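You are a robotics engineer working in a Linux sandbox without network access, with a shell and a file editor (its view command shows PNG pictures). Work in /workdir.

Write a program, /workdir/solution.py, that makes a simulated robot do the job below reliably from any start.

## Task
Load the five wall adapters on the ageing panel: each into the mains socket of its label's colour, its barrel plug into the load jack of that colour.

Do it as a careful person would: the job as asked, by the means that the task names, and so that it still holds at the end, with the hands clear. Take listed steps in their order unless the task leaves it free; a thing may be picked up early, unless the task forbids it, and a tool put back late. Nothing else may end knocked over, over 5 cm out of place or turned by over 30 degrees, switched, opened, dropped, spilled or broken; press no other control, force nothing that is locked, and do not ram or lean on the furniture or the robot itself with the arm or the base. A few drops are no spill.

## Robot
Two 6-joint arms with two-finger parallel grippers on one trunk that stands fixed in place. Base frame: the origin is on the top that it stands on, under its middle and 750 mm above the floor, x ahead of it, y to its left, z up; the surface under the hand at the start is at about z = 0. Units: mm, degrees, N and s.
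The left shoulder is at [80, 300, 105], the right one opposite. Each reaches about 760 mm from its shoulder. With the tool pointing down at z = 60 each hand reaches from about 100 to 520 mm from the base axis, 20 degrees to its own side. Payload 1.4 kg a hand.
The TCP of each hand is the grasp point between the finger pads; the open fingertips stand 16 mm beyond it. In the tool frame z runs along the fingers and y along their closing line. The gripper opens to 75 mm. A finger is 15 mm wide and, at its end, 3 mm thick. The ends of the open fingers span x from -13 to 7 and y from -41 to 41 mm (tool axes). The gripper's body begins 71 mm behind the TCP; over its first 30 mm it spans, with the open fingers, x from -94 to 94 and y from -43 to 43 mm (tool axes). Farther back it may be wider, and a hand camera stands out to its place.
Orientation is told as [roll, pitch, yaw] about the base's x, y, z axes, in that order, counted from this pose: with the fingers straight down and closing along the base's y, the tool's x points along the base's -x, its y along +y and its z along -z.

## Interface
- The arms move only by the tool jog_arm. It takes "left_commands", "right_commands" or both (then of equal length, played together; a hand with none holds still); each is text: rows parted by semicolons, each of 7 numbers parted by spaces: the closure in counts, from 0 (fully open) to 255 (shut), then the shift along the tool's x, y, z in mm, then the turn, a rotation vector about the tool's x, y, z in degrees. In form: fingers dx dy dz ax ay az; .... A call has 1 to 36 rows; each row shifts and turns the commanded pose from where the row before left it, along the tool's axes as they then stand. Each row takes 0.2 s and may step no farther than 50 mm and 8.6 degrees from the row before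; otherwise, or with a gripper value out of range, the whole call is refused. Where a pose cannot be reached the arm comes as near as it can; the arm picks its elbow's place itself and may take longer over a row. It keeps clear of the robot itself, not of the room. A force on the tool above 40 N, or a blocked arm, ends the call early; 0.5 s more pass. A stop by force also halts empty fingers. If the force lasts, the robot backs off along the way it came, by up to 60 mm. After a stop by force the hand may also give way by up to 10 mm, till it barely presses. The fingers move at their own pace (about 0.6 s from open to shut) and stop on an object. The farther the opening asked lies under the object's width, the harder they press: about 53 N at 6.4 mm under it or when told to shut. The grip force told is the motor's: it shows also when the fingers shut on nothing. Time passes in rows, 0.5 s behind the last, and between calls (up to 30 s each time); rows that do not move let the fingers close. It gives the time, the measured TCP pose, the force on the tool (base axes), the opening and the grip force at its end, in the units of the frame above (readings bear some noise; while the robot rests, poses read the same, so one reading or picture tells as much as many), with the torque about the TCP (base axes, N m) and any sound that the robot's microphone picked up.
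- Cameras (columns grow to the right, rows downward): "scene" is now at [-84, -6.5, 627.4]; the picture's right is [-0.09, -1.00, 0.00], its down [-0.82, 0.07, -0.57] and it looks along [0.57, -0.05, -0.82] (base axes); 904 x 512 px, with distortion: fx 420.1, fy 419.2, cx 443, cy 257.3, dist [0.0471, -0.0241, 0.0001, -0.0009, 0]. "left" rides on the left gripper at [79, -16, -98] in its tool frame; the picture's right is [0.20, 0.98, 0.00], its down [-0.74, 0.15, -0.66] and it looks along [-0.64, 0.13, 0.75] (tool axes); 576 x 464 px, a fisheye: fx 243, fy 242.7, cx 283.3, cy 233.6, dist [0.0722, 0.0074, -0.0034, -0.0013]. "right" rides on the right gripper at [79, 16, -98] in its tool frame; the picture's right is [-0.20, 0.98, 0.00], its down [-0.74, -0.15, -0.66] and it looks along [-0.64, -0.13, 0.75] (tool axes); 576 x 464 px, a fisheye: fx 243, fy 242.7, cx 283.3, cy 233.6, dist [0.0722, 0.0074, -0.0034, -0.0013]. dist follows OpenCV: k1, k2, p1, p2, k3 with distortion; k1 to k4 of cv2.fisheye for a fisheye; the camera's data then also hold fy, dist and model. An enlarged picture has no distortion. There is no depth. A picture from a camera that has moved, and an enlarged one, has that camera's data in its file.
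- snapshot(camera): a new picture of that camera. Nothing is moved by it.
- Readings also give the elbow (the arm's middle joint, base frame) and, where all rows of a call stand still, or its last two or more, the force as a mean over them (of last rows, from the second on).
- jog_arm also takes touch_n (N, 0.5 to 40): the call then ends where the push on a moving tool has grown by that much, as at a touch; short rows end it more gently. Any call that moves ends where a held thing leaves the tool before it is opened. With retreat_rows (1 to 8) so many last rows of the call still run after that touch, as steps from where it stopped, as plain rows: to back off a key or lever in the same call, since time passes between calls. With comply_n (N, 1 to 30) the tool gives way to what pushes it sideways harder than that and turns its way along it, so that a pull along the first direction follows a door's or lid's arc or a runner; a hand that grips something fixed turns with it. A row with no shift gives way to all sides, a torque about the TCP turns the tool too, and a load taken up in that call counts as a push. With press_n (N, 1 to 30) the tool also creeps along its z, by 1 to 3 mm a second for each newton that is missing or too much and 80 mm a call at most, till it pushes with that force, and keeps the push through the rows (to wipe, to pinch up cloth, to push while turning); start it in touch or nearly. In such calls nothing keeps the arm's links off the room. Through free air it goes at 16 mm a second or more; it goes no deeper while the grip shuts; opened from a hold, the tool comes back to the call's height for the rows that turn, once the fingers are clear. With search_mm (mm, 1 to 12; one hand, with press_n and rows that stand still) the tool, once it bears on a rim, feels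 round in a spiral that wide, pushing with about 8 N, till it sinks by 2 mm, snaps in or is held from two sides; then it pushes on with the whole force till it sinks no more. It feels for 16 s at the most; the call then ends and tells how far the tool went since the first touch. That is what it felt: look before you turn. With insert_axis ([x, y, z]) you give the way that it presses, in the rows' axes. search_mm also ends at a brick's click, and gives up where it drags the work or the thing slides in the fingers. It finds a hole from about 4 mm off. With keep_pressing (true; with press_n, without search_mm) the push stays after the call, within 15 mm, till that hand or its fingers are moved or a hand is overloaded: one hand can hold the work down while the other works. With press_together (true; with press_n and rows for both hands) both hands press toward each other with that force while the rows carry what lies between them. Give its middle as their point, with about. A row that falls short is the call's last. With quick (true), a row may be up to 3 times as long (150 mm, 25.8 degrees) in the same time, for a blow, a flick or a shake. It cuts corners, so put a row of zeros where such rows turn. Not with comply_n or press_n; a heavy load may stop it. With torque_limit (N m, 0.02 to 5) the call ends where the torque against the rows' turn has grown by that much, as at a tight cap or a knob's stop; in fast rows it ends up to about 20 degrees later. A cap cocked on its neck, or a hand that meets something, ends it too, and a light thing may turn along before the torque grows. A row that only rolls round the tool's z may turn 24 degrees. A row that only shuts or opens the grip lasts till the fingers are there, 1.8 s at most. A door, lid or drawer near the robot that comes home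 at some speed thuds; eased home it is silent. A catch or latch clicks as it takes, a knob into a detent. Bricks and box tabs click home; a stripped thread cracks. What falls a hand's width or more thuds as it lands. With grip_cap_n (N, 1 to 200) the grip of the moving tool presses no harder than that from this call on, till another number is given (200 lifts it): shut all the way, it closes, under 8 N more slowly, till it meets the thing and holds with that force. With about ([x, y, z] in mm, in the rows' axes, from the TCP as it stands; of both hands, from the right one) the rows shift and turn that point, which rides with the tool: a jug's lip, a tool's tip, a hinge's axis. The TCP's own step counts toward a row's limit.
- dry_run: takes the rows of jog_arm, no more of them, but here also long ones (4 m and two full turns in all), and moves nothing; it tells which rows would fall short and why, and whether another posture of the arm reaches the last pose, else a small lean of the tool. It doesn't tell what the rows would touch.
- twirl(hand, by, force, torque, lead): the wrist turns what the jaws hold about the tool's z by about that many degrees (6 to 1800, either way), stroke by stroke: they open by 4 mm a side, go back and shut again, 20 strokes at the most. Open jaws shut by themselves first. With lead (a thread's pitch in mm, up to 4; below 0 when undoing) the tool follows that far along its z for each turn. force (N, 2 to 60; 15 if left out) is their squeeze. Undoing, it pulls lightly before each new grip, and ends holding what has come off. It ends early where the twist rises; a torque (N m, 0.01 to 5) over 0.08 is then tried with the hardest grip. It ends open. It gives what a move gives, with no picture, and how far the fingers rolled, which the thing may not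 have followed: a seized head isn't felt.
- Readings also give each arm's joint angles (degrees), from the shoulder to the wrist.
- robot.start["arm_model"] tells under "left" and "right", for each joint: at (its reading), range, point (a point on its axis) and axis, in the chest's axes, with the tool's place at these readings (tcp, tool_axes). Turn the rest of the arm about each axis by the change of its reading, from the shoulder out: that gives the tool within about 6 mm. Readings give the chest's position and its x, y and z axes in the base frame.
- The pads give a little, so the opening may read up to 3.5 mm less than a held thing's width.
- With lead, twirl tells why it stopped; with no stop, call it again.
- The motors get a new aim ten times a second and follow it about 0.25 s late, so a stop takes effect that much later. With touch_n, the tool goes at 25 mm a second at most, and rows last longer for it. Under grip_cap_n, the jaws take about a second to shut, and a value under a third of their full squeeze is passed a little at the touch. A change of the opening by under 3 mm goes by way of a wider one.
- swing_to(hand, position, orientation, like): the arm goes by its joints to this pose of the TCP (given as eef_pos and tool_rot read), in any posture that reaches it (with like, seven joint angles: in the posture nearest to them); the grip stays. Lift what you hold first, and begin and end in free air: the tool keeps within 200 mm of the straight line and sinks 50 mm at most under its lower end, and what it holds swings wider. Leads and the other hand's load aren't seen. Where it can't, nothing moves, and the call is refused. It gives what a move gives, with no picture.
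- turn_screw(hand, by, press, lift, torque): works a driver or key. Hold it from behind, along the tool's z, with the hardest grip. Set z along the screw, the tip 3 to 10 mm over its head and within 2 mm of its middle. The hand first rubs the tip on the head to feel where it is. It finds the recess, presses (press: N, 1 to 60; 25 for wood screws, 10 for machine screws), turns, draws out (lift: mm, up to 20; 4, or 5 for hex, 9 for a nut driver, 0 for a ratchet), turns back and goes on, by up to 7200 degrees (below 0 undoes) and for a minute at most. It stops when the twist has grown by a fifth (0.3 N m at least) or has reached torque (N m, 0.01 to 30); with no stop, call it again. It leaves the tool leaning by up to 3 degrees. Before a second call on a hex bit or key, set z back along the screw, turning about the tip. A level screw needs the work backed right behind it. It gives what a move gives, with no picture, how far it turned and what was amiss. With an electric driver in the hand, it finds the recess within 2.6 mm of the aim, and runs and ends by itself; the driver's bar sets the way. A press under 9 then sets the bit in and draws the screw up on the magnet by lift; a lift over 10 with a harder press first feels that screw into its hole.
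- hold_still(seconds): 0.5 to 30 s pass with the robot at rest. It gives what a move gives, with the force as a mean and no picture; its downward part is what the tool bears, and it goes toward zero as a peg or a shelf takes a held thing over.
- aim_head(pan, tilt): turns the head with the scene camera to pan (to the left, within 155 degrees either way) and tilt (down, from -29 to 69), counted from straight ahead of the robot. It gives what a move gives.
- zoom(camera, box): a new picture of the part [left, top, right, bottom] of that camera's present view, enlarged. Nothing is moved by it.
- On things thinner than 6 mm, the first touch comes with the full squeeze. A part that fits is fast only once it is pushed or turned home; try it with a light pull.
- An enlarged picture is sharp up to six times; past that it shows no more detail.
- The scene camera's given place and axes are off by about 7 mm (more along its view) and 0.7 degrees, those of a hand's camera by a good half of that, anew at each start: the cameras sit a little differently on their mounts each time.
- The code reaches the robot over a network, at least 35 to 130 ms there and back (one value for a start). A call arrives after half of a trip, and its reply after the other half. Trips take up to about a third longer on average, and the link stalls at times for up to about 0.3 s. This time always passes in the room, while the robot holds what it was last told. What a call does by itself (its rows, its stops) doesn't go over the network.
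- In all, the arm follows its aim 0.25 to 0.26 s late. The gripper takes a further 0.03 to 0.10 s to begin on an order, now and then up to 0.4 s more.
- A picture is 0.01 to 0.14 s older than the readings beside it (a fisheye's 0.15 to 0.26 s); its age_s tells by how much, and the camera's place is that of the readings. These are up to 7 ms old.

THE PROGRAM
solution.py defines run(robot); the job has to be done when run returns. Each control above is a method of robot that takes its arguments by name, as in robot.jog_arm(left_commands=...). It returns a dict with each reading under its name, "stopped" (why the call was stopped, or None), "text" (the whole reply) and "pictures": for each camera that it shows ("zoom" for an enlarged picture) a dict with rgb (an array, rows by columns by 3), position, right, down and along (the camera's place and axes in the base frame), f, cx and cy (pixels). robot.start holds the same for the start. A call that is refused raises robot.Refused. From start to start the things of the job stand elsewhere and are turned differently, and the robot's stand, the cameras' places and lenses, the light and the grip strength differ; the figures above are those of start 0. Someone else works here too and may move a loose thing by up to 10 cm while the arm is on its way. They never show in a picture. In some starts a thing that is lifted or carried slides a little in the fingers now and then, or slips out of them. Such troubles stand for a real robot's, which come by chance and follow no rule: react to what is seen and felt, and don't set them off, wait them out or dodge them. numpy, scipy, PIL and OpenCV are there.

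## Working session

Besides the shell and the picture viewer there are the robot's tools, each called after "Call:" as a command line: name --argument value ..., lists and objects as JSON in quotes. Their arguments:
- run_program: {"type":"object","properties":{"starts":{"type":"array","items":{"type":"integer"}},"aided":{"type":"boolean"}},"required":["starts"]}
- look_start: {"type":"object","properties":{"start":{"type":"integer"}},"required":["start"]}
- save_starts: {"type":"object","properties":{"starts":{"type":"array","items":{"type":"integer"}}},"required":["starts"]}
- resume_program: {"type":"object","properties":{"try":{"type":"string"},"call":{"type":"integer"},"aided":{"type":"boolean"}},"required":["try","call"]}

Start 0 reads:
time: 0.0
left_eef_pos: [396.1, 295.5, 127.2]
left_tool_rot: [-0.3, 0.6, 0.0]
left_ft_force: [-0.6, 0.4, -0.5]
left_moment: [0.0, 0.01, -0.02]
left_width: 75.0
left_gripper_force: 0.1
left_joint angles: [0.5, 25.0, 0.0, 73.6, 82.0, 89.7, 0.5]
left_elbow: [189.8, 299.6, 343.3]
right_eef_pos: [395.6, -295.7, 129.4]
right_tool_rot: [0.5, 0.9, 1.0]
right_ft_force: [0.4, -0.4, -0.1]
right_moment: [0.02, -0.01, 0.03]
right_width: 74.7
right_gripper_force: 0.0
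right_joint angles: [0.5, 25.2, 0.0, 72.8, 82.9, 89.5, -0.5]
right_elbow: [193.1, -301.6, 344.5]
chest position: [-0.1, 0.0, 105.0]
chest axes: [[1.0, 0.0, 0.0], [0.0, 1.0, 0.0], [0.0, 0.0, 1.0]]
head pan, tilt: [-4.9, 55.4]
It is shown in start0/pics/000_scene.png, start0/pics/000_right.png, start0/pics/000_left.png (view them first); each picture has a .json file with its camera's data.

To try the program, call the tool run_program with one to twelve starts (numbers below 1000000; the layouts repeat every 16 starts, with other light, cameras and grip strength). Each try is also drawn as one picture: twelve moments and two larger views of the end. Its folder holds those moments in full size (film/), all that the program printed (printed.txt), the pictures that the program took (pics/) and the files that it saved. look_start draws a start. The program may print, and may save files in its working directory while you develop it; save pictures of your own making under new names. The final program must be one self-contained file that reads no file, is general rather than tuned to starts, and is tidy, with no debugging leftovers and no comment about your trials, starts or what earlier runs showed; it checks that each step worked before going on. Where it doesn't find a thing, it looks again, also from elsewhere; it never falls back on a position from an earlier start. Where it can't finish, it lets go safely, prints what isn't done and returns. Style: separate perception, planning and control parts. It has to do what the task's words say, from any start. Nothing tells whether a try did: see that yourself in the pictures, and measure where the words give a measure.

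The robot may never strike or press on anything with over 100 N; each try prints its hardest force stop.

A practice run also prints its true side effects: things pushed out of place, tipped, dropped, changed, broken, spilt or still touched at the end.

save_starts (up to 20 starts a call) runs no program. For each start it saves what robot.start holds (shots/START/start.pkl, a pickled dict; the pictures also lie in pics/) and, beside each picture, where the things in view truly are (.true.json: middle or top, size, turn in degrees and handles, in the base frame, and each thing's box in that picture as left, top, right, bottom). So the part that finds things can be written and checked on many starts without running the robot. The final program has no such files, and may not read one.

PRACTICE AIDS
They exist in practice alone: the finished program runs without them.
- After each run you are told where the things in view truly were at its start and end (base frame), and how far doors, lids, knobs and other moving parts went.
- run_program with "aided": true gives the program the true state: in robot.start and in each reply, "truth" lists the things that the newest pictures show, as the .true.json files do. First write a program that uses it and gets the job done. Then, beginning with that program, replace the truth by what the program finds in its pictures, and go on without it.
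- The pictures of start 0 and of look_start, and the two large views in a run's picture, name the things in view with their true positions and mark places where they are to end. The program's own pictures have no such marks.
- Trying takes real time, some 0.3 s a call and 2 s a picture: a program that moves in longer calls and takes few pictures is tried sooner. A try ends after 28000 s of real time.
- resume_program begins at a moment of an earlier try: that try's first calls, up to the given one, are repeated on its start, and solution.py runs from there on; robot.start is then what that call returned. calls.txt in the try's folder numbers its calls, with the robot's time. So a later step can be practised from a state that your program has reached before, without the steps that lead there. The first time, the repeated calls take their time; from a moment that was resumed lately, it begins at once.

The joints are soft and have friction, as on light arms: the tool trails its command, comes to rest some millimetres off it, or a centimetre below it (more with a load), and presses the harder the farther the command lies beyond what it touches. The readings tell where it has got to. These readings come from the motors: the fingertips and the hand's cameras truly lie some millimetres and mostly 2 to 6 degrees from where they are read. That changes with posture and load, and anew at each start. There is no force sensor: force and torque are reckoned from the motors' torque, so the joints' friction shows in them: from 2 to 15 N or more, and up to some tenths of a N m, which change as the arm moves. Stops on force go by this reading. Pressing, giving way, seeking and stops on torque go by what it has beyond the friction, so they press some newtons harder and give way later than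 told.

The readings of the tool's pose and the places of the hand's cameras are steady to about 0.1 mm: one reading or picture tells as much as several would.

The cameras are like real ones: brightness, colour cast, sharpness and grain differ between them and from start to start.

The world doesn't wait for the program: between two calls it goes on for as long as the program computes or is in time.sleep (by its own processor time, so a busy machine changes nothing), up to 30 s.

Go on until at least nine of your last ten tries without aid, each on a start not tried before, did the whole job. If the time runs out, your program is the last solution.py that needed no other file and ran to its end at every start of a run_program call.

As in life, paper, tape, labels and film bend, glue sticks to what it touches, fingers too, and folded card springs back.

```bash
cd /workdir; ls -laR . | head -50; cat start0/pics/*.json; nproc; free -g; python3 -c "import cv2, numpy, scipy; print(cv2.__version__, numpy.__version__, scipy.__version__)"; python3 --version
```

```text
.:
total 16
drwxr-xr-x  4 agent agent 4096 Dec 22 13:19 .
drwxr-xr-x 22 root  root  4096 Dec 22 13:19 ..
drwxr-xr-x  2 agent agent 4096 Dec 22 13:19 pics
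drwxr-xr-x  3 agent agent 4096 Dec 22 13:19 start0

./pics:
total 8
drwxr-xr-x 2 agent agent 4096 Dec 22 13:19 .
drwxr-xr-x 4 agent agent 4096 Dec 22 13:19 ..

./start0:
total 12
drwxr-xr-x 3 agent agent 4096 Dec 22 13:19 .
drwxr-xr-x 4 agent agent 4096 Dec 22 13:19 ..
drwxr-xr-x 2 agent agent 4096 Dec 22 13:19 pics

./start0/pics:
total 1296
drwxr-xr-x 2 agent agent   4096 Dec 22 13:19 .
drwxr-xr-x 3 agent agent   4096 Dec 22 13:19 ..
-rw-r--r-- 1 agent agent    272 Jan  1  1970 000_left.json
-rw-r--r-- 1 agent agent 366910 Jan  1  1970 000_left.png
-rw-r--r-- 1 agent agent    273 Jan  1  1970 000_right.json
-rw-r--r-- 1 agent agent 338603 Jan  1  1970 000_right.png
-rw-r--r-- 1 agent agent    273 Jan  1  1970 000_scene.json
-rw-r--r-- 1 agent agent 595331 Jan  1  1970 000_scene.png
{"position": [317.9, 280.1, 225.5], "right": [-0.2026, 0.9792, -0.0027], "down": [0.7456, 0.156, 0.6479], "along": [0.6349, 0.1292, -0.7617], "f": 243.0, "cx": 283.3, "cy": 233.6, "fy": 242.7, "dist": [0.0722, 0.0074, -0.0034, -0.0013], "model": "fisheye", "age_s": 0.236}{"position": [317.2, -280.8, 229.5], "right": [0.1856, 0.9827, 0.0065], "down": [0.7516, -0.1462, 0.6432], "along": [0.633, -0.1145, -0.7657], "f": 243.0, "cx": 283.3, "cy": 233.6, "fy": 242.7, "dist": [0.0722, 0.0074, -0.0034, -0.0013], "model": "fisheye", "age_s": 0.216}{"position": [-84.0, -6.5, 627.4], "right": [-0.0859, -0.9963, 0.0], "down": [-0.8203, 0.0707, -0.5675], "along": [0.5654, -0.0487, -0.8234], "f": 420.1, "cx": 443.0, "cy": 257.3, "fy": 419.2, "dist": [0.0471, -0.0241, 0.0001, -0.0009, 0], "model": "radial", "age_s": 0.03}2
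               total        used        free      shared  buff/cache   available
Mem:               3           0           3           0           0           3
Swap:              0           0           0
4.12.0 2.3.5 1.16.1
Python 3.13.15
```

View /workdir/start0/pics/000_scene.png

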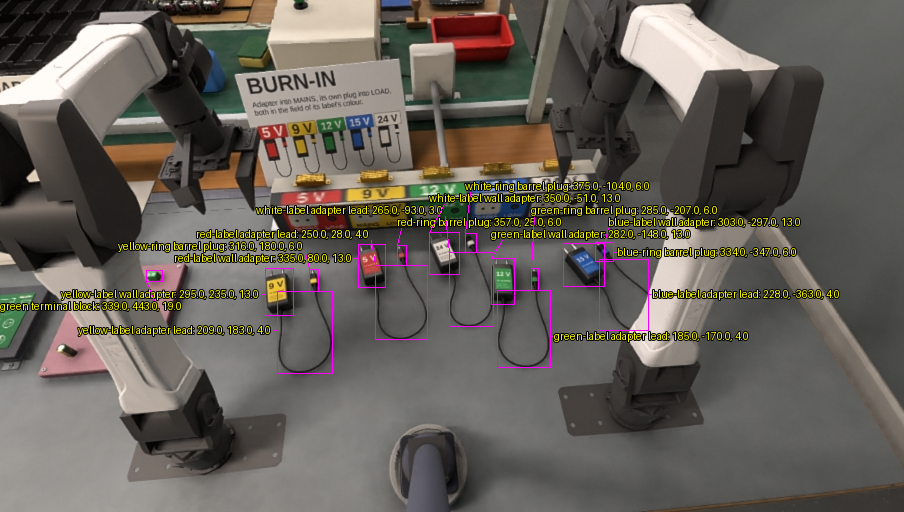

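View /workdir/start0/pics/000_right.png

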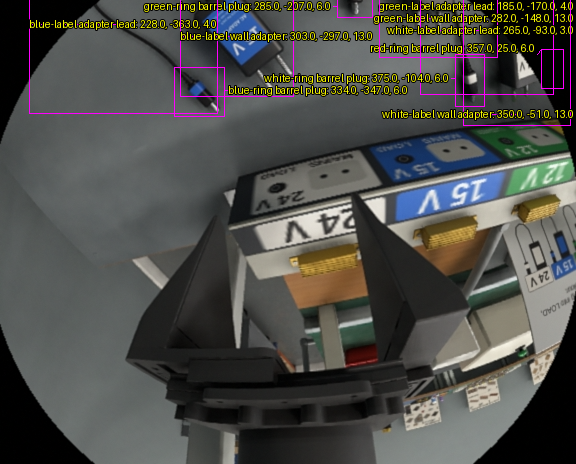

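View /workdir/start0/pics/000_left.png

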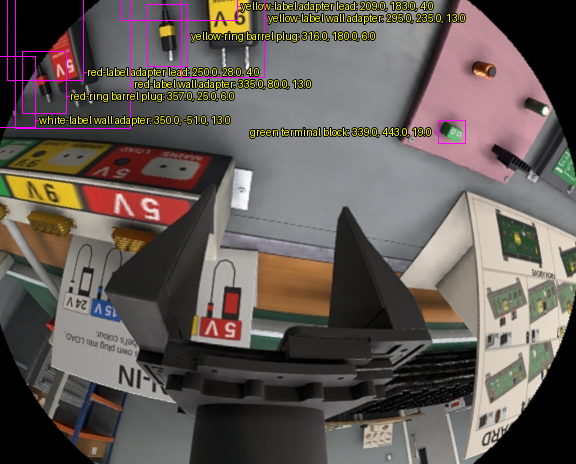

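Call:
save_starts --starts '[0,1,2,3,4,5,6,7,8,9,10,11,12,13,14,15]'

```text
shots/0: start.pkl, pics/000_scene.true.json, pics/000_right.true.json, pics/000_left.true.json
shots/1: start.pkl, pics/000_scene.true.json, pics/000_right.true.json, pics/000_left.true.json
shots/2: start.pkl, pics/000_scene.true.json, pics/000_right.true.json, pics/000_left.true.json
shots/3: start.pkl, pics/000_scene.true.json, pics/000_right.true.json, pics/000_left.true.json
shots/4: start.pkl, pics/000_scene.true.json, pics/000_right.true.json, pics/000_left.true.json
shots/5: start.pkl, pics/000_scene.true.json, pics/000_right.true.json, pics/000_left.true.json
shots/6: start.pkl, pics/000_scene.true.json, pics/000_right.true.json, pics/000_left.true.json
shots/7: start.pkl, pics/000_scene.true.json, pics/000_right.true.json, pics/000_left.true.json
shots/8: start.pkl, pics/000_scene.true.json, pics/000_right.true.json, pics/000_left.true.json
shots/9: start.pkl, pics/000_scene.true.json, pics/000_right.true.json, pics/000_left.true.json
shots/10: start.pkl, pics/000_scene.true.json, pics/000_right.true.json, pics/000_left.true.json
shots/11: start.pkl, pics/000_scene.true.json, pics/000_right.true.json, pics/000_left.true.json
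shots/12: start.pkl, pics/000_scene.true.json, pics/000_right.true.json, pics/000_left.true.json
shots/13: start.pkl, pics/000_scene.true.json, pics/000_right.true.json, pics/000_left.true.json
shots/14: start.pkl, pics/000_scene.true.json, pics/000_right.true.json, pics/000_left.true.json
shots/15: start.pkl, pics/000_scene.true.json, pics/000_right.true.json, pics/000_left.true.json
```

```bash
cd /workdir; ls -R shots/0; cat shots/0/pics/000_scene.true.json; echo; python3 -c "
import pickle
d=pickle.load(open('shots/0/start.pkl','rb'))
for k,v in d.items():
    if k=='pictures':
        for c,p in v.items():
            print(c,{a:(b if a!='rgb' else b.shape) for a,b in p.items()})
    else: print(repr(k),':',v)
"
```

```text
shots/0:
pics
start.pkl

shots/0/pics:
000_left.json
000_left.png
000_left.true.json
000_right.json
000_right.png
000_right.true.json
000_scene.json
000_scene.png
000_scene.true.json
{"time_s": 0.0, "things": [{"name": "red-label adapter lead", "centre": [250.0, 28.0, 4.0], "corners": [[199.0, 48.0, 2.0], [217.0, -7.0, 2.0], [340.0, 22.0, 6.0], [291.0, 71.0, 13.0]], "top_z": 13.0, "box": [375, 265, 427, 339]}, {"name": "red-label wall adapter", "centre": [335.0, 80.0, 13.0], "size": [36.0, 26.0, 93.0], "yaw": -78.0, "tilt": 90, "foot_top_z": [0.0, 26.0], "box": [358, 244, 385, 287]}, {"name": "red-ring barrel plug", "centre": [357.0, 25.0, 6.0], "size": [11.0, 11.0, 45.0], "yaw": -78.0, "tilt": 90, "foot_top_z": [0.0, 11.0], "box": [397, 245, 406, 265]}, {"name": "yellow-label adapter lead", "centre": [209.0, 183.0, 4.0], "corners": [[158.0, 204.0, 2.0], [176.0, 148.0, 2.0], [299.0, 176.0, 6.0], [250.0, 226.0, 13.0]], "top_z": 13.0, "box": [277, 291, 332, 373]}, {"name": "yellow-label wall adapter", "centre": [295.0, 235.0, 13.0], "size": [36.0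, 26.0, 93.0], "yaw": -79.0, "tilt": 90, "foot_top_z": [0.0, 26.0], "box": [265, 268, 293, 315]}, {"name": "yellow-ring barrel plug", "centre": [316.0, 180.0, 6.0], "size": [11.0, 11.0, 45.0], "yaw": -79.0, "tilt": 90, "foot_top_z": [0.0, 11.0], "box": [309, 269, 318, 291]}, {"name": "green-label adapter lead", "centre": [185.0, -170.0, 4.0], "corners": [[143.0, -134.0, 2.0], [142.0, -192.0, 2.0], [268.0, -205.0, 6.0], [237.0, -143.0, 13.0]], "top_z": 13.0, "box": [497, 290, 550, 367]}, {"name": "green-label wall adapter", "centre": [282.0, -148.0, 13.0], "size": [36.0, 26.0, 93.0], "yaw": -97.0, "tilt": 90, "foot_top_z": [0.0, 26.0], "box": [491, 258, 514, 304]}, {"name": "green-ring barrel plug", "centre": [285.0, -207.0, 6.0], "size": [11.0, 11.0, 45.0], "yaw": -97.0, "tilt": 90, "foot_top_z": [0.0, 11.0], "box": [531, 268, 538, 290]}, {"name": "blue-label adapter lead", "centre": [228.0, -363.0, 4.0], "corners": [[174.0, -351.0, 2.0], [201.0, -403.0, 2.0], [317.0, -354.0, 6.0], [261.0, -314.0, 13.0]], "top_z": 13.0, "box": [599, 259, 648, 330]}, {"name": "blue-label wall adapter", "centre": [303.0, -297.0, 13.0], "size": [36.0, 26.0, 93.0], "yaw": -68.0, "tilt": 90, "foot_top_z": [0.0, 26.0], "box": [563, 243, 604, 286]}, {"name": "blue-ring barrel plug", "centre": [334.0, -347.0, 6.0], "size": [11.0, 11.0, 45.0], "yaw": -68.0, "tilt": 90, "foot_top_z": [0.0, 11.0], "box": [595, 242, 613, 261]}, {"name": "white-label adapter lead", "centre": [265.0, -93.0, 3.0], "corners": [[214.0, -106.0, 2.0], [357.0, -109.0, 6.0], [357.0, -109.0, 6.0], [220.0, -58.0, 2.0]], "top_z": 13.0, "box": [449, 252, 493, 326]}, {"name": "white-label wall adapter", "centre": [350.0, -51.0, 13.0], "size": [36.0, 26.0, 93.0], "yaw": -75.0, "tilt": 90, "foot_top_z": [0.0, 26.0], "box": [429, 232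, 459, 274]}, {"name": "white-ring barrel plug", "centre": [375.0, -104.0, 6.0], "size": [11.0, 11.0, 45.0], "yaw": -75.0, "tilt": 90, "foot_top_z": [0.0, 11.0], "box": [465, 233, 476, 252]}, {"name": "green terminal block", "centre": [339.0, 443.0, 19.0], "size": [12.0, 16.0, 20.0], "yaw": 0.0, "tilt": 0, "foot_top_z": [10.0, 29.0], "box": [146, 270, 162, 281]}]}
'stopped' : None
'text' : time: 0.0
left_eef_pos: [396.1, 295.5, 127.2]
left_tool_rot: [-0.3, 0.6, 0.0]
left_ft_force: [-0.6, 0.4, -0.5]
left_moment: [0.0, 0.01, -0.02]
left_width: 75.0
left_gripper_force: 0.1
left_joint angles: [0.5, 25.0, 0.0, 73.6, 82.0, 89.7, 0.5]
left_elbow: [189.8, 299.6, 343.3]
right_eef_pos: [395.6, -295.7, 129.4]
right_tool_rot: [0.5, 0.9, 1.0]
right_ft_force: [0.4, -0.4, -0.1]
right_moment: [0.02, -0.01, 0.03]
right_width: 74.7
right_gripper_force: 0.0
right_joint angles: [0.5, 25.2, 0.0, 72.8, 82.9, 89.5, -0.5]
right_elbow: [193.1, -301.6, 344.5]
chest position: [-0.1, 0.0, 105.0]
chest axes: [[1.0, 0.0, 0.0], [0.0, 1.0, 0.0], [0.0, 0.0, 1.0]]
head pan, tilt: [-4.9, 55.4]
'time' : 0.0
'left_eef_pos' : [396.1, 295.5, 127.2]
'left_tool_rot' : [-0.3, 0.6, 0.0]
'left_ft_force' : [-0.6, 0.4, -0.5]
'left_moment' : [0.0, 0.01, -0.02]
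'left_width' : 75.0
'left_gripper_force' : 0.1
'left_joint angles' : [0.5, 25.0, 0.0, 73.6, 82.0, 89.7, 0.5]
'left_elbow' : [189.8, 299.6, 343.3]
'right_eef_pos' : [395.6, -295.7, 129.4]
'right_tool_rot' : [0.5, 0.9, 1.0]
'right_ft_force' : [0.4, -0.4, -0.1]
'right_moment' : [0.02, -0.01, 0.03]
'right_width' : 74.7
'right_gripper_force' : 0.0
'right_joint angles' : [0.5, 25.2, 0.0, 72.8, 82.9, 89.5, -0.5]
'right_elbow' : [193.1, -301.6, 344.5]
'chest position' : [-0.1, 0.0, 105.0]
'chest axes' : [[1.0, 0.0, 0.0], [0.0, 1.0, 0.0], [0.0, 0.0, 1.0]]
'head pan, tilt' : [-4.9, 55.4]
scene {'position': array([-84. ,  -6.5, 627.4]), 'right': array([-0.0859, -0.9963,  0.    ]), 'down': array([-0.8203,  0.0707, -0.5675]), 'along': array([ 0.5654, -0.0487, -0.8234]), 'f': 420.1, 'cx': 443.0, 'cy': 257.3, 'fy': 419.2, 'dist': array([ 0.0471, -0.0241,  0.0001, -0.0009,  0.    ]), 'model': 'radial', 'age_s': 0.03, 'rgb': (512, 904, 3)}
right {'position': array([ 317.2, -280.8,  229.5]), 'right': array([0.1856, 0.9827, 0.0065]), 'down': array([ 0.7516, -0.1462,  0.6432]), 'along': array([ 0.633 , -0.1145, -0.7657]), 'f': 243.0, 'cx': 283.3, 'cy': 233.6, 'fy': 242.7, 'dist': array([ 0.0722,  0.0074, -0.0034, -0.0013]), 'model': 'fisheye', 'age_s': 0.216, 'rgb': (464, 576, 3)}
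left {'position': array([317.9, 280.1, 225.5]), 'right': array([-0.2026,  0.9792, -0.0027]), 'down': array([0.7456, 0.156 , 0.6479]), 'along': array([ 0.6349,  0.1292, -0.7617]), 'f': 243.0, 'cx': 283.3, 'cy': 233.6, 'fy': 242.7, 'dist': array([ 0.0722,  0.0074, -0.0034, -0.0013]), 'model': 'fisheye', 'age_s': 0.236, 'rgb': (464, 576, 3)}
'arm_model' : {'left': {'at': [0.53, 24.97, 0.0, 73.65, 82.0, 89.65, 0.52], 'range': [[-148.0, 173.0], [-88.0, 118.0], [0.0, 0.0], [2.0, 175.0], [-88.0, 88.0], [2.0, 178.0], [-118.0, 118.0]], 'point': [[60.0, 300.0, -40.9], [80.0, 299.8, 0.0], [80.0, 299.8, 0.0], [191.4, 298.8, 239.4], [442.7, 296.4, 262.0], [481.4, 296.1, 187.5], [441.5, 296.2, 152.7]], 'axis': [[0.0, 0.0, -1.0], [0.0093, 1.0, 0.0], [0.0, 0.0, 0.0], [0.0093, 1.0, 0.0], [0.0093, 1.0, 0.0], [0.9999, -0.0093, -0.0108], [0.0108, 0.0059, 0.9999]], 'slides': [False, False, False, False, False, False, False], 'tcp': [396.1, 295.5, 22.1], 'tool_axes': [[-0.9999, 0.0003, 0.0108], [0.0002, 1.0, -0.0059], [-0.0108, -0.0059, -0.9999]]}, 'right': {'at': [0.52, 25.23, 0.0, 72.82, 82.87, 89.48, -0.51], 'range': [[-148.0, 173.0], [-88.0, 118.0], [0.0, 0.0], [2.0, 175.0], [-88.0, 88.0], [2.0, 178.0], [-118.0, 118.0]], 'point': [[60.0, -300.0, -40.9], [80.0, -299.8, 0.0], [80.0, -299.8, 0.0], [192.5, -298.8, 238.9], [443.5, -296.5, 264.0], [481.8, -296.1, 189.3], [441.7, -296.2, 154.7]], 'axis': [[0.0, 0.0, 1.0], [-0.0091, 1.0, 0.0], [0.0, 0.0, 0.0], [-0.0091, 1.0, 0.0], [-0.0091, 1.0, 0.0], [-0.9998, -0.0091, 0.0161], [-0.0161, 0.009, -0.9998]], 'slides': [False, False, False, False, False, False, False], 'tcp': [395.6, -295.8, 24.4], 'tool_axes': [[-0.9997, -0.018, 0.016], [-0.0178, 0.9998, 0.0093], [-0.0161, 0.009, -0.9998]]}}
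```

```bash
cd /workdir; mkdir -p work; python3 -c "
import pickle, numpy as np, cv2
for g in range(4):
    ims=[]
    for s in range(4*g,4*g+4):
        d=pickle.load(open(f'shots/{s}/start.pkl','rb'))
        im=d['pictures']['scene']['rgb'].copy()
        cv2.putText(im,str(s),(10,30),0,1,(255,255,0),2)
        ims.append(im)
        print(s,d['head pan, tilt'],d['pictures']['scene']['position'],d['pictures']['scene']['f'],d['left_eef_pos'],d['right_eef_pos'],d['chest position'],im.shape)
    cv2.imwrite(f'work/m{g}.png',np.vstack([np.hstack(ims[:2]),np.hstack(ims[2:])])[...,::-1])
"
python3 -c "
import json
for s in range(16):
    t=json.load(open(f'shots/{s}/pics/000_scene.true.json'))['things']
    print(s)
    for x in t:
        if 'lead' not in x['name']: print('   ',x['name'],x['centre'],x.get('yaw'),x.get('size'),x.get('tilt'))
" | head -80
```

```text
0 [-4.9, 55.4] [-84.   -6.5 627.4] 420.1 [396.1, 295.5, 127.2] [395.6, -295.7, 129.4] [-0.1, 0.0, 105.0] (512, 904, 3)
1 [6.4, 62.5] [-92.9   7.5 618.5] 349.4 [398.6, 295.4, 113.7] [396.5, -295.8, 124.2] [0.1, -0.0, 105.1] (512, 904, 3)
2 [10.1, 54.6] [-83.9  13.5 628.5] 406.1 [396.4, 295.1, 121.2] [396.6, -295.2, 124.0] [-0.1, -0.0, 105.0] (512, 904, 3)
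3 [-3.3, 54.1] [-82.3  -4.4 629.1] 385.5 [391.9, 295.6, 122.6] [397.2, -295.1, 124.6] [0.0, 0.0, 105.0] (512, 904, 3)
4 [-9.3, 52.4] [-81.4 -12.9 631.5] 431.0 [396.1, 295.7, 121.3] [396.8, -295.4, 124.6] [0.0, 0.1, 105.1] (512, 904, 3)
5 [-5.8, 56.8] [-85.7  -7.5 625.6] 428.2 [396.2, 295.6, 121.0] [398.8, -295.7, 124.0] [0.0, 0.0, 105.2] (512, 904, 3)
6 [-8.9, 47.5] [-76.2 -13.1 638.5] 360.2 [395.2, 295.4, 121.4] [396.7, -295.1, 124.6] [-0.0, 0.1, 105.0] (512, 904, 3)
7 [0.7, 57.9] [-86.6   1.  624.2] 351.3 [396.1, 295.0, 121.1] [396.9, -295.9, 124.5] [-0.1, 0.0, 105.1] (512, 904, 3)
8 [-4.8, 51.9] [-79.9  -6.7 632. ] 400.5 [396.2, 295.3, 120.7] [396.2, -295.2, 124.4] [-0.0, -0.0, 105.1] (512, 904, 3)
9 [-10.1, 59.0] [-89.  -12.6 622.8] 336.0 [394.2, 295.7, 123.4] [396.6, -295.4, 124.0] [0.1, -0.0, 105.0] (512, 904, 3)
10 [-10.9, 58.3] [-88.4 -13.7 623.7] 394.7 [398.2, 295.5, 127.9] [397.3, -295.8, 124.2] [0.1, 0.2, 105.2] (512, 904, 3)
11 [2.2, 55.2] [-83.5   3.  627.6] 367.4 [395.3, 295.5, 120.9] [397.1, -295.2, 124.1] [-0.1, -0.1, 105.2] (512, 904, 3)
12 [1.1, 54.3] [-82.5   1.5 628.8] 425.6 [398.4, 295.6, 113.2] [396.5, -295.9, 124.0] [-0.1, -0.0, 105.1] (512, 904, 3)
13 [-3.2, 58.0] [-87.   -4.1 624. ] 355.4 [396.0, 296.0, 121.2] [397.1, -295.6, 124.2] [-0.1, -0.1, 105.0] (512, 904, 3)
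14 [-2.5, 58.3] [-87.3  -3.2 623.5] 373.5 [396.6, 296.0, 125.4] [395.1, -295.7, 128.6] [-0.1, 0.1, 104.9] (512, 904, 3)
15 [-18.1, 58.2] [-90.7 -22.7 623.7] 390.4 [397.5, 295.2, 115.8] [397.0, -295.5, 124.1] [-0.0, -0.2, 104.9] (512, 904, 3)
0
    red-label wall adapter [335.0, 80.0, 13.0] -78.0 [36.0, 26.0, 93.0] 90
    red-ring barrel plug [357.0, 25.0, 6.0] -78.0 [11.0, 11.0, 45.0] 90
    yellow-label wall adapter [295.0, 235.0, 13.0] -79.0 [36.0, 26.0, 93.0] 90
    yellow-ring barrel plug [316.0, 180.0, 6.0] -79.0 [11.0, 11.0, 45.0] 90
    green-label wall adapter [282.0, -148.0, 13.0] -97.0 [36.0, 26.0, 93.0] 90
    green-ring barrel plug [285.0, -207.0, 6.0] -97.0 [11.0, 11.0, 45.0] 90
    blue-label wall adapter [303.0, -297.0, 13.0] -68.0 [36.0, 26.0, 93.0] 90
    blue-ring barrel plug [334.0, -347.0, 6.0] -68.0 [11.0, 11.0, 45.0] 90
    white-label wall adapter [350.0, -51.0, 13.0] -75.0 [36.0, 26.0, 93.0] 90
    white-ring barrel plug [375.0, -104.0, 6.0] -75.0 [11.0, 11.0, 45.0] 90
    green terminal block [339.0, 443.0, 19.0] 0.0 [12.0, 16.0, 20.0] 0
1
    red-label wall adapter [300.0, 163.0, 13.0] -78.0 [36.0, 26.0, 93.0] 90
    red-ring barrel plug [321.0, 108.0, 6.0] -78.0 [11.0, 11.0, 45.0] 90
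    yellow-label wall adapter [307.0, 275.0, 13.0] -128.0 [36.0, 26.0, 93.0] 90
    yellow-ring barrel plug [279.0, 223.0, 6.0] -128.0 [11.0, 11.0, 45.0] 90
    green-label wall adapter [324.0, -106.0, 13.0] -97.0 [36.0, 26.0, 93.0] 90
    green-ring barrel plug [328.0, -164.0, 6.0] -97.0 [11.0, 11.0, 45.0] 90
    blue-label wall adapter [329.0, -261.0, 13.0] -61.0 [36.0, 26.0, 93.0] 90
    blue-ring barrel plug [367.0, -307.0, 6.0] -61.0 [11.0, 11.0, 45.0] 90
    white-label wall adapter [323.0, 35.0, 13.0] -84.0 [36.0, 26.0, 93.0] 90
    white-ring barrel plug [339.0, -21.0, 6.0] -84.0 [11.0, 11.0, 45.0] 90
    green terminal block [339.0, 493.0, 19.0] 0.0 [12.0, 16.0, 20.0] 0
2
    red-label wall adapter [274.0, 159.0, 13.0] -53.0 [36.0, 26.0, 93.0] 90
    red-ring barrel plug [317.0, 119.0, 6.0] -53.0 [11.0, 11.0, 45.0] 90
    yellow-label wall adapter [284.0, 310.0, 13.0] -117.0 [36.0, 26.0, 93.0] 90
    yellow-ring barrel plug [267.0, 254.0, 6.0] -117.0 [11.0, 11.0, 45.0] 90
    green-label wall adapter [339.0, -122.0, 13.0] -75.0 [36.0, 26.0, 93.0] 90
    green-ring barrel plug [364.0, -175.0, 6.0] -75.0 [11.0, 11.0, 45.0] 90
    blue-label wall adapter [338.0, -264.0, 13.0] -81.0 [36.0, 26.0, 93.0] 90
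    blue-ring barrel plug [357.0, -320.0, 6.0] -81.0 [11.0, 11.0, 45.0] 90
    white-label wall adapter [353.0, 49.0, 13.0] -74.0 [36.0, 26.0, 93.0] 90
    white-ring barrel plug [378.0, -4.0, 6.0] -74.0 [11.0, 11.0, 45.0] 90
    green terminal block [339.0, 493.0, 19.0] 0.0 [12.0, 16.0, 20.0] 0
3
    red-label wall adapter [350.0, 230.0, 13.0] -78.0 [36.0, 26.0, 93.0] 90
    red-ring barrel plug [373.0, 175.0, 6.0] -78.0 [11.0, 11.0, 45.0] 90
    yellow-label wall adapter [350.0, 349.0, 13.0] -90.0 [36.0, 26.0, 93.0] 90
    yellow-ring barrel plug [361.0, 291.0, 6.0] -90.0 [11.0, 11.0, 45.0] 90
    green-label wall adapter [289.0, -41.0, 13.0] -87.0 [36.0, 26.0, 93.0] 90
    green-ring barrel plug [302.0, -99.0, 6.0] -87.0 [11.0, 11.0, 45.0] 90
    blue-label wall adapter [321.0, -202.0, 13.0] -79.0 [36.0, 26.0, 93.0] 90
    blue-ring barrel plug [342.0, -257.0, 6.0] -79.0 [11.0, 11.0, 45.0] 90
    white-label wall adapter [304.0, 74.0, 13.0] -61.0 [36.0, 26.0, 93.0] 90
    white-ring barrel plug [341.0, 28.0, 6.0] -61.0 [11.0, 11.0, 45.0] 90
    burn-in chart [619.0, 237.0, 94.0] -86.0 [300.0, 148.0, 187.0] 0
4
    red-label wall adapter [294.0, 87.0, 13.0] -70.0 [36.0, 26.0, 93.0] 90
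    red-ring barrel plug [324.0, 36.0, 6.0] -70.0 [11.0, 11.0, 45.0] 90
    yellow-label wall adapter [302.0, 204.0, 13.0] -81.0 [36.0, 26.0, 93.0] 90
    yellow-ring barrel plug [321.0, 148.0, 6.0] -81.0 [11.0, 11.0, 45.0] 90
    green-label wall adapter [276.0, -144.0, 13.0] -76.0 [36.0, 26.0, 93.0] 90
    green-ring barrel plug [300.0, -198.0, 6.0] -76.0 [11.0, 11.0, 45.0] 90
    blue-label wall adapter [287.0, -304.0, 13.0] -97.0 [36.0, 26.0, 93.0] 90
    blue-ring barrel plug [291.0, -363.0, 6.0] -97.0 [11.0, 11.0, 45.0] 90
    white-label wall adapter [309.0, -22.0, 13.0] -94.0 [36.0, 26.0, 93.0] 90
    white-ring barrel plug [316.0, -80.0, 6.0] -94.0 [11.0, 11.0, 45.0] 90
    green terminal block [339.0, 443.0, 19.0] 0.0 [12.0, 16.0, 20.0] 0
5
    red-label wall adapter [346.0, 114.0, 13.0] -95.0 [36.0, 26.0, 93.0] 90
    red-ring barrel plug [352.0, 56.0, 6.0] -95.0 [11.0, 11.0, 45.0] 90
    yellow-label wall adapter [349.0, 285.0, 13.0] -126.0 [36.0, 26.0, 93.0] 90
    yellow-ring barrel plug [324.0, 232.0, 6.0] -126.0 [11.0, 11.0, 45.0] 90
    green-label wall adapter [341.0, -145.0, 13.0] -76.0 [36.0, 26.0, 93.0] 90
    green-ring barrel plug [365.0, -199.0, 6.0] -76.0 [11.0, 11.0, 45.0] 90
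    blue-label wall adapter [262.0, -284.0, 13.0] -58.0 [36.0, 26.0, 93.0] 90
    blue-ring barrel plug [301.0, -328.0, 6.0] -58.0 [11.0, 11.0, 45.0] 90
    white-label wall adapter [297.0, -13.0, 13.0] -70.0 [36.0, 26.0, 93.0] 90
    white-ring barrel plug [327.0, -63.0, 6.0] -70.0 [11.0, 11.0, 45.0] 90
    green terminal block [339.0, 443.0, 19.0] 0.0 [12.0, 16.0, 20.0] 0
6
    red-label wall adapter [336.0, 88.0, 13.0] -79.0 [36.0, 26.0, 93.0] 90
    red-ring barrel plug [357.0, 33.0, 6.0] -79.0 [11.0, 11.0, 45.0] 90
    yellow-label wall adapter [364.0, 295.0, 13.0] -82.0 [36.0, 26.0, 93.0] 90
    yellow-ring barrel plug [382.0, 239.0, 6.0] -82.0 [11.0, 11.0, 45.0] 90
    green-label wall adapter [306.0, -159.0, 13.0] -88.0 [36.0, 26.0, 93.0] 90
    green-ring barrel plug [318.0, -217.0, 6.0] -88.0 [11.0, 11.0, 45.0] 90
    blue-label wall adapter [345.0, -284.0, 13.0] -122.0 [36.0, 26.0, 93.0] 90Exception ignored on flushing sys.stdout:
BrokenPipeError: [Errno 32] Broken pipe
```

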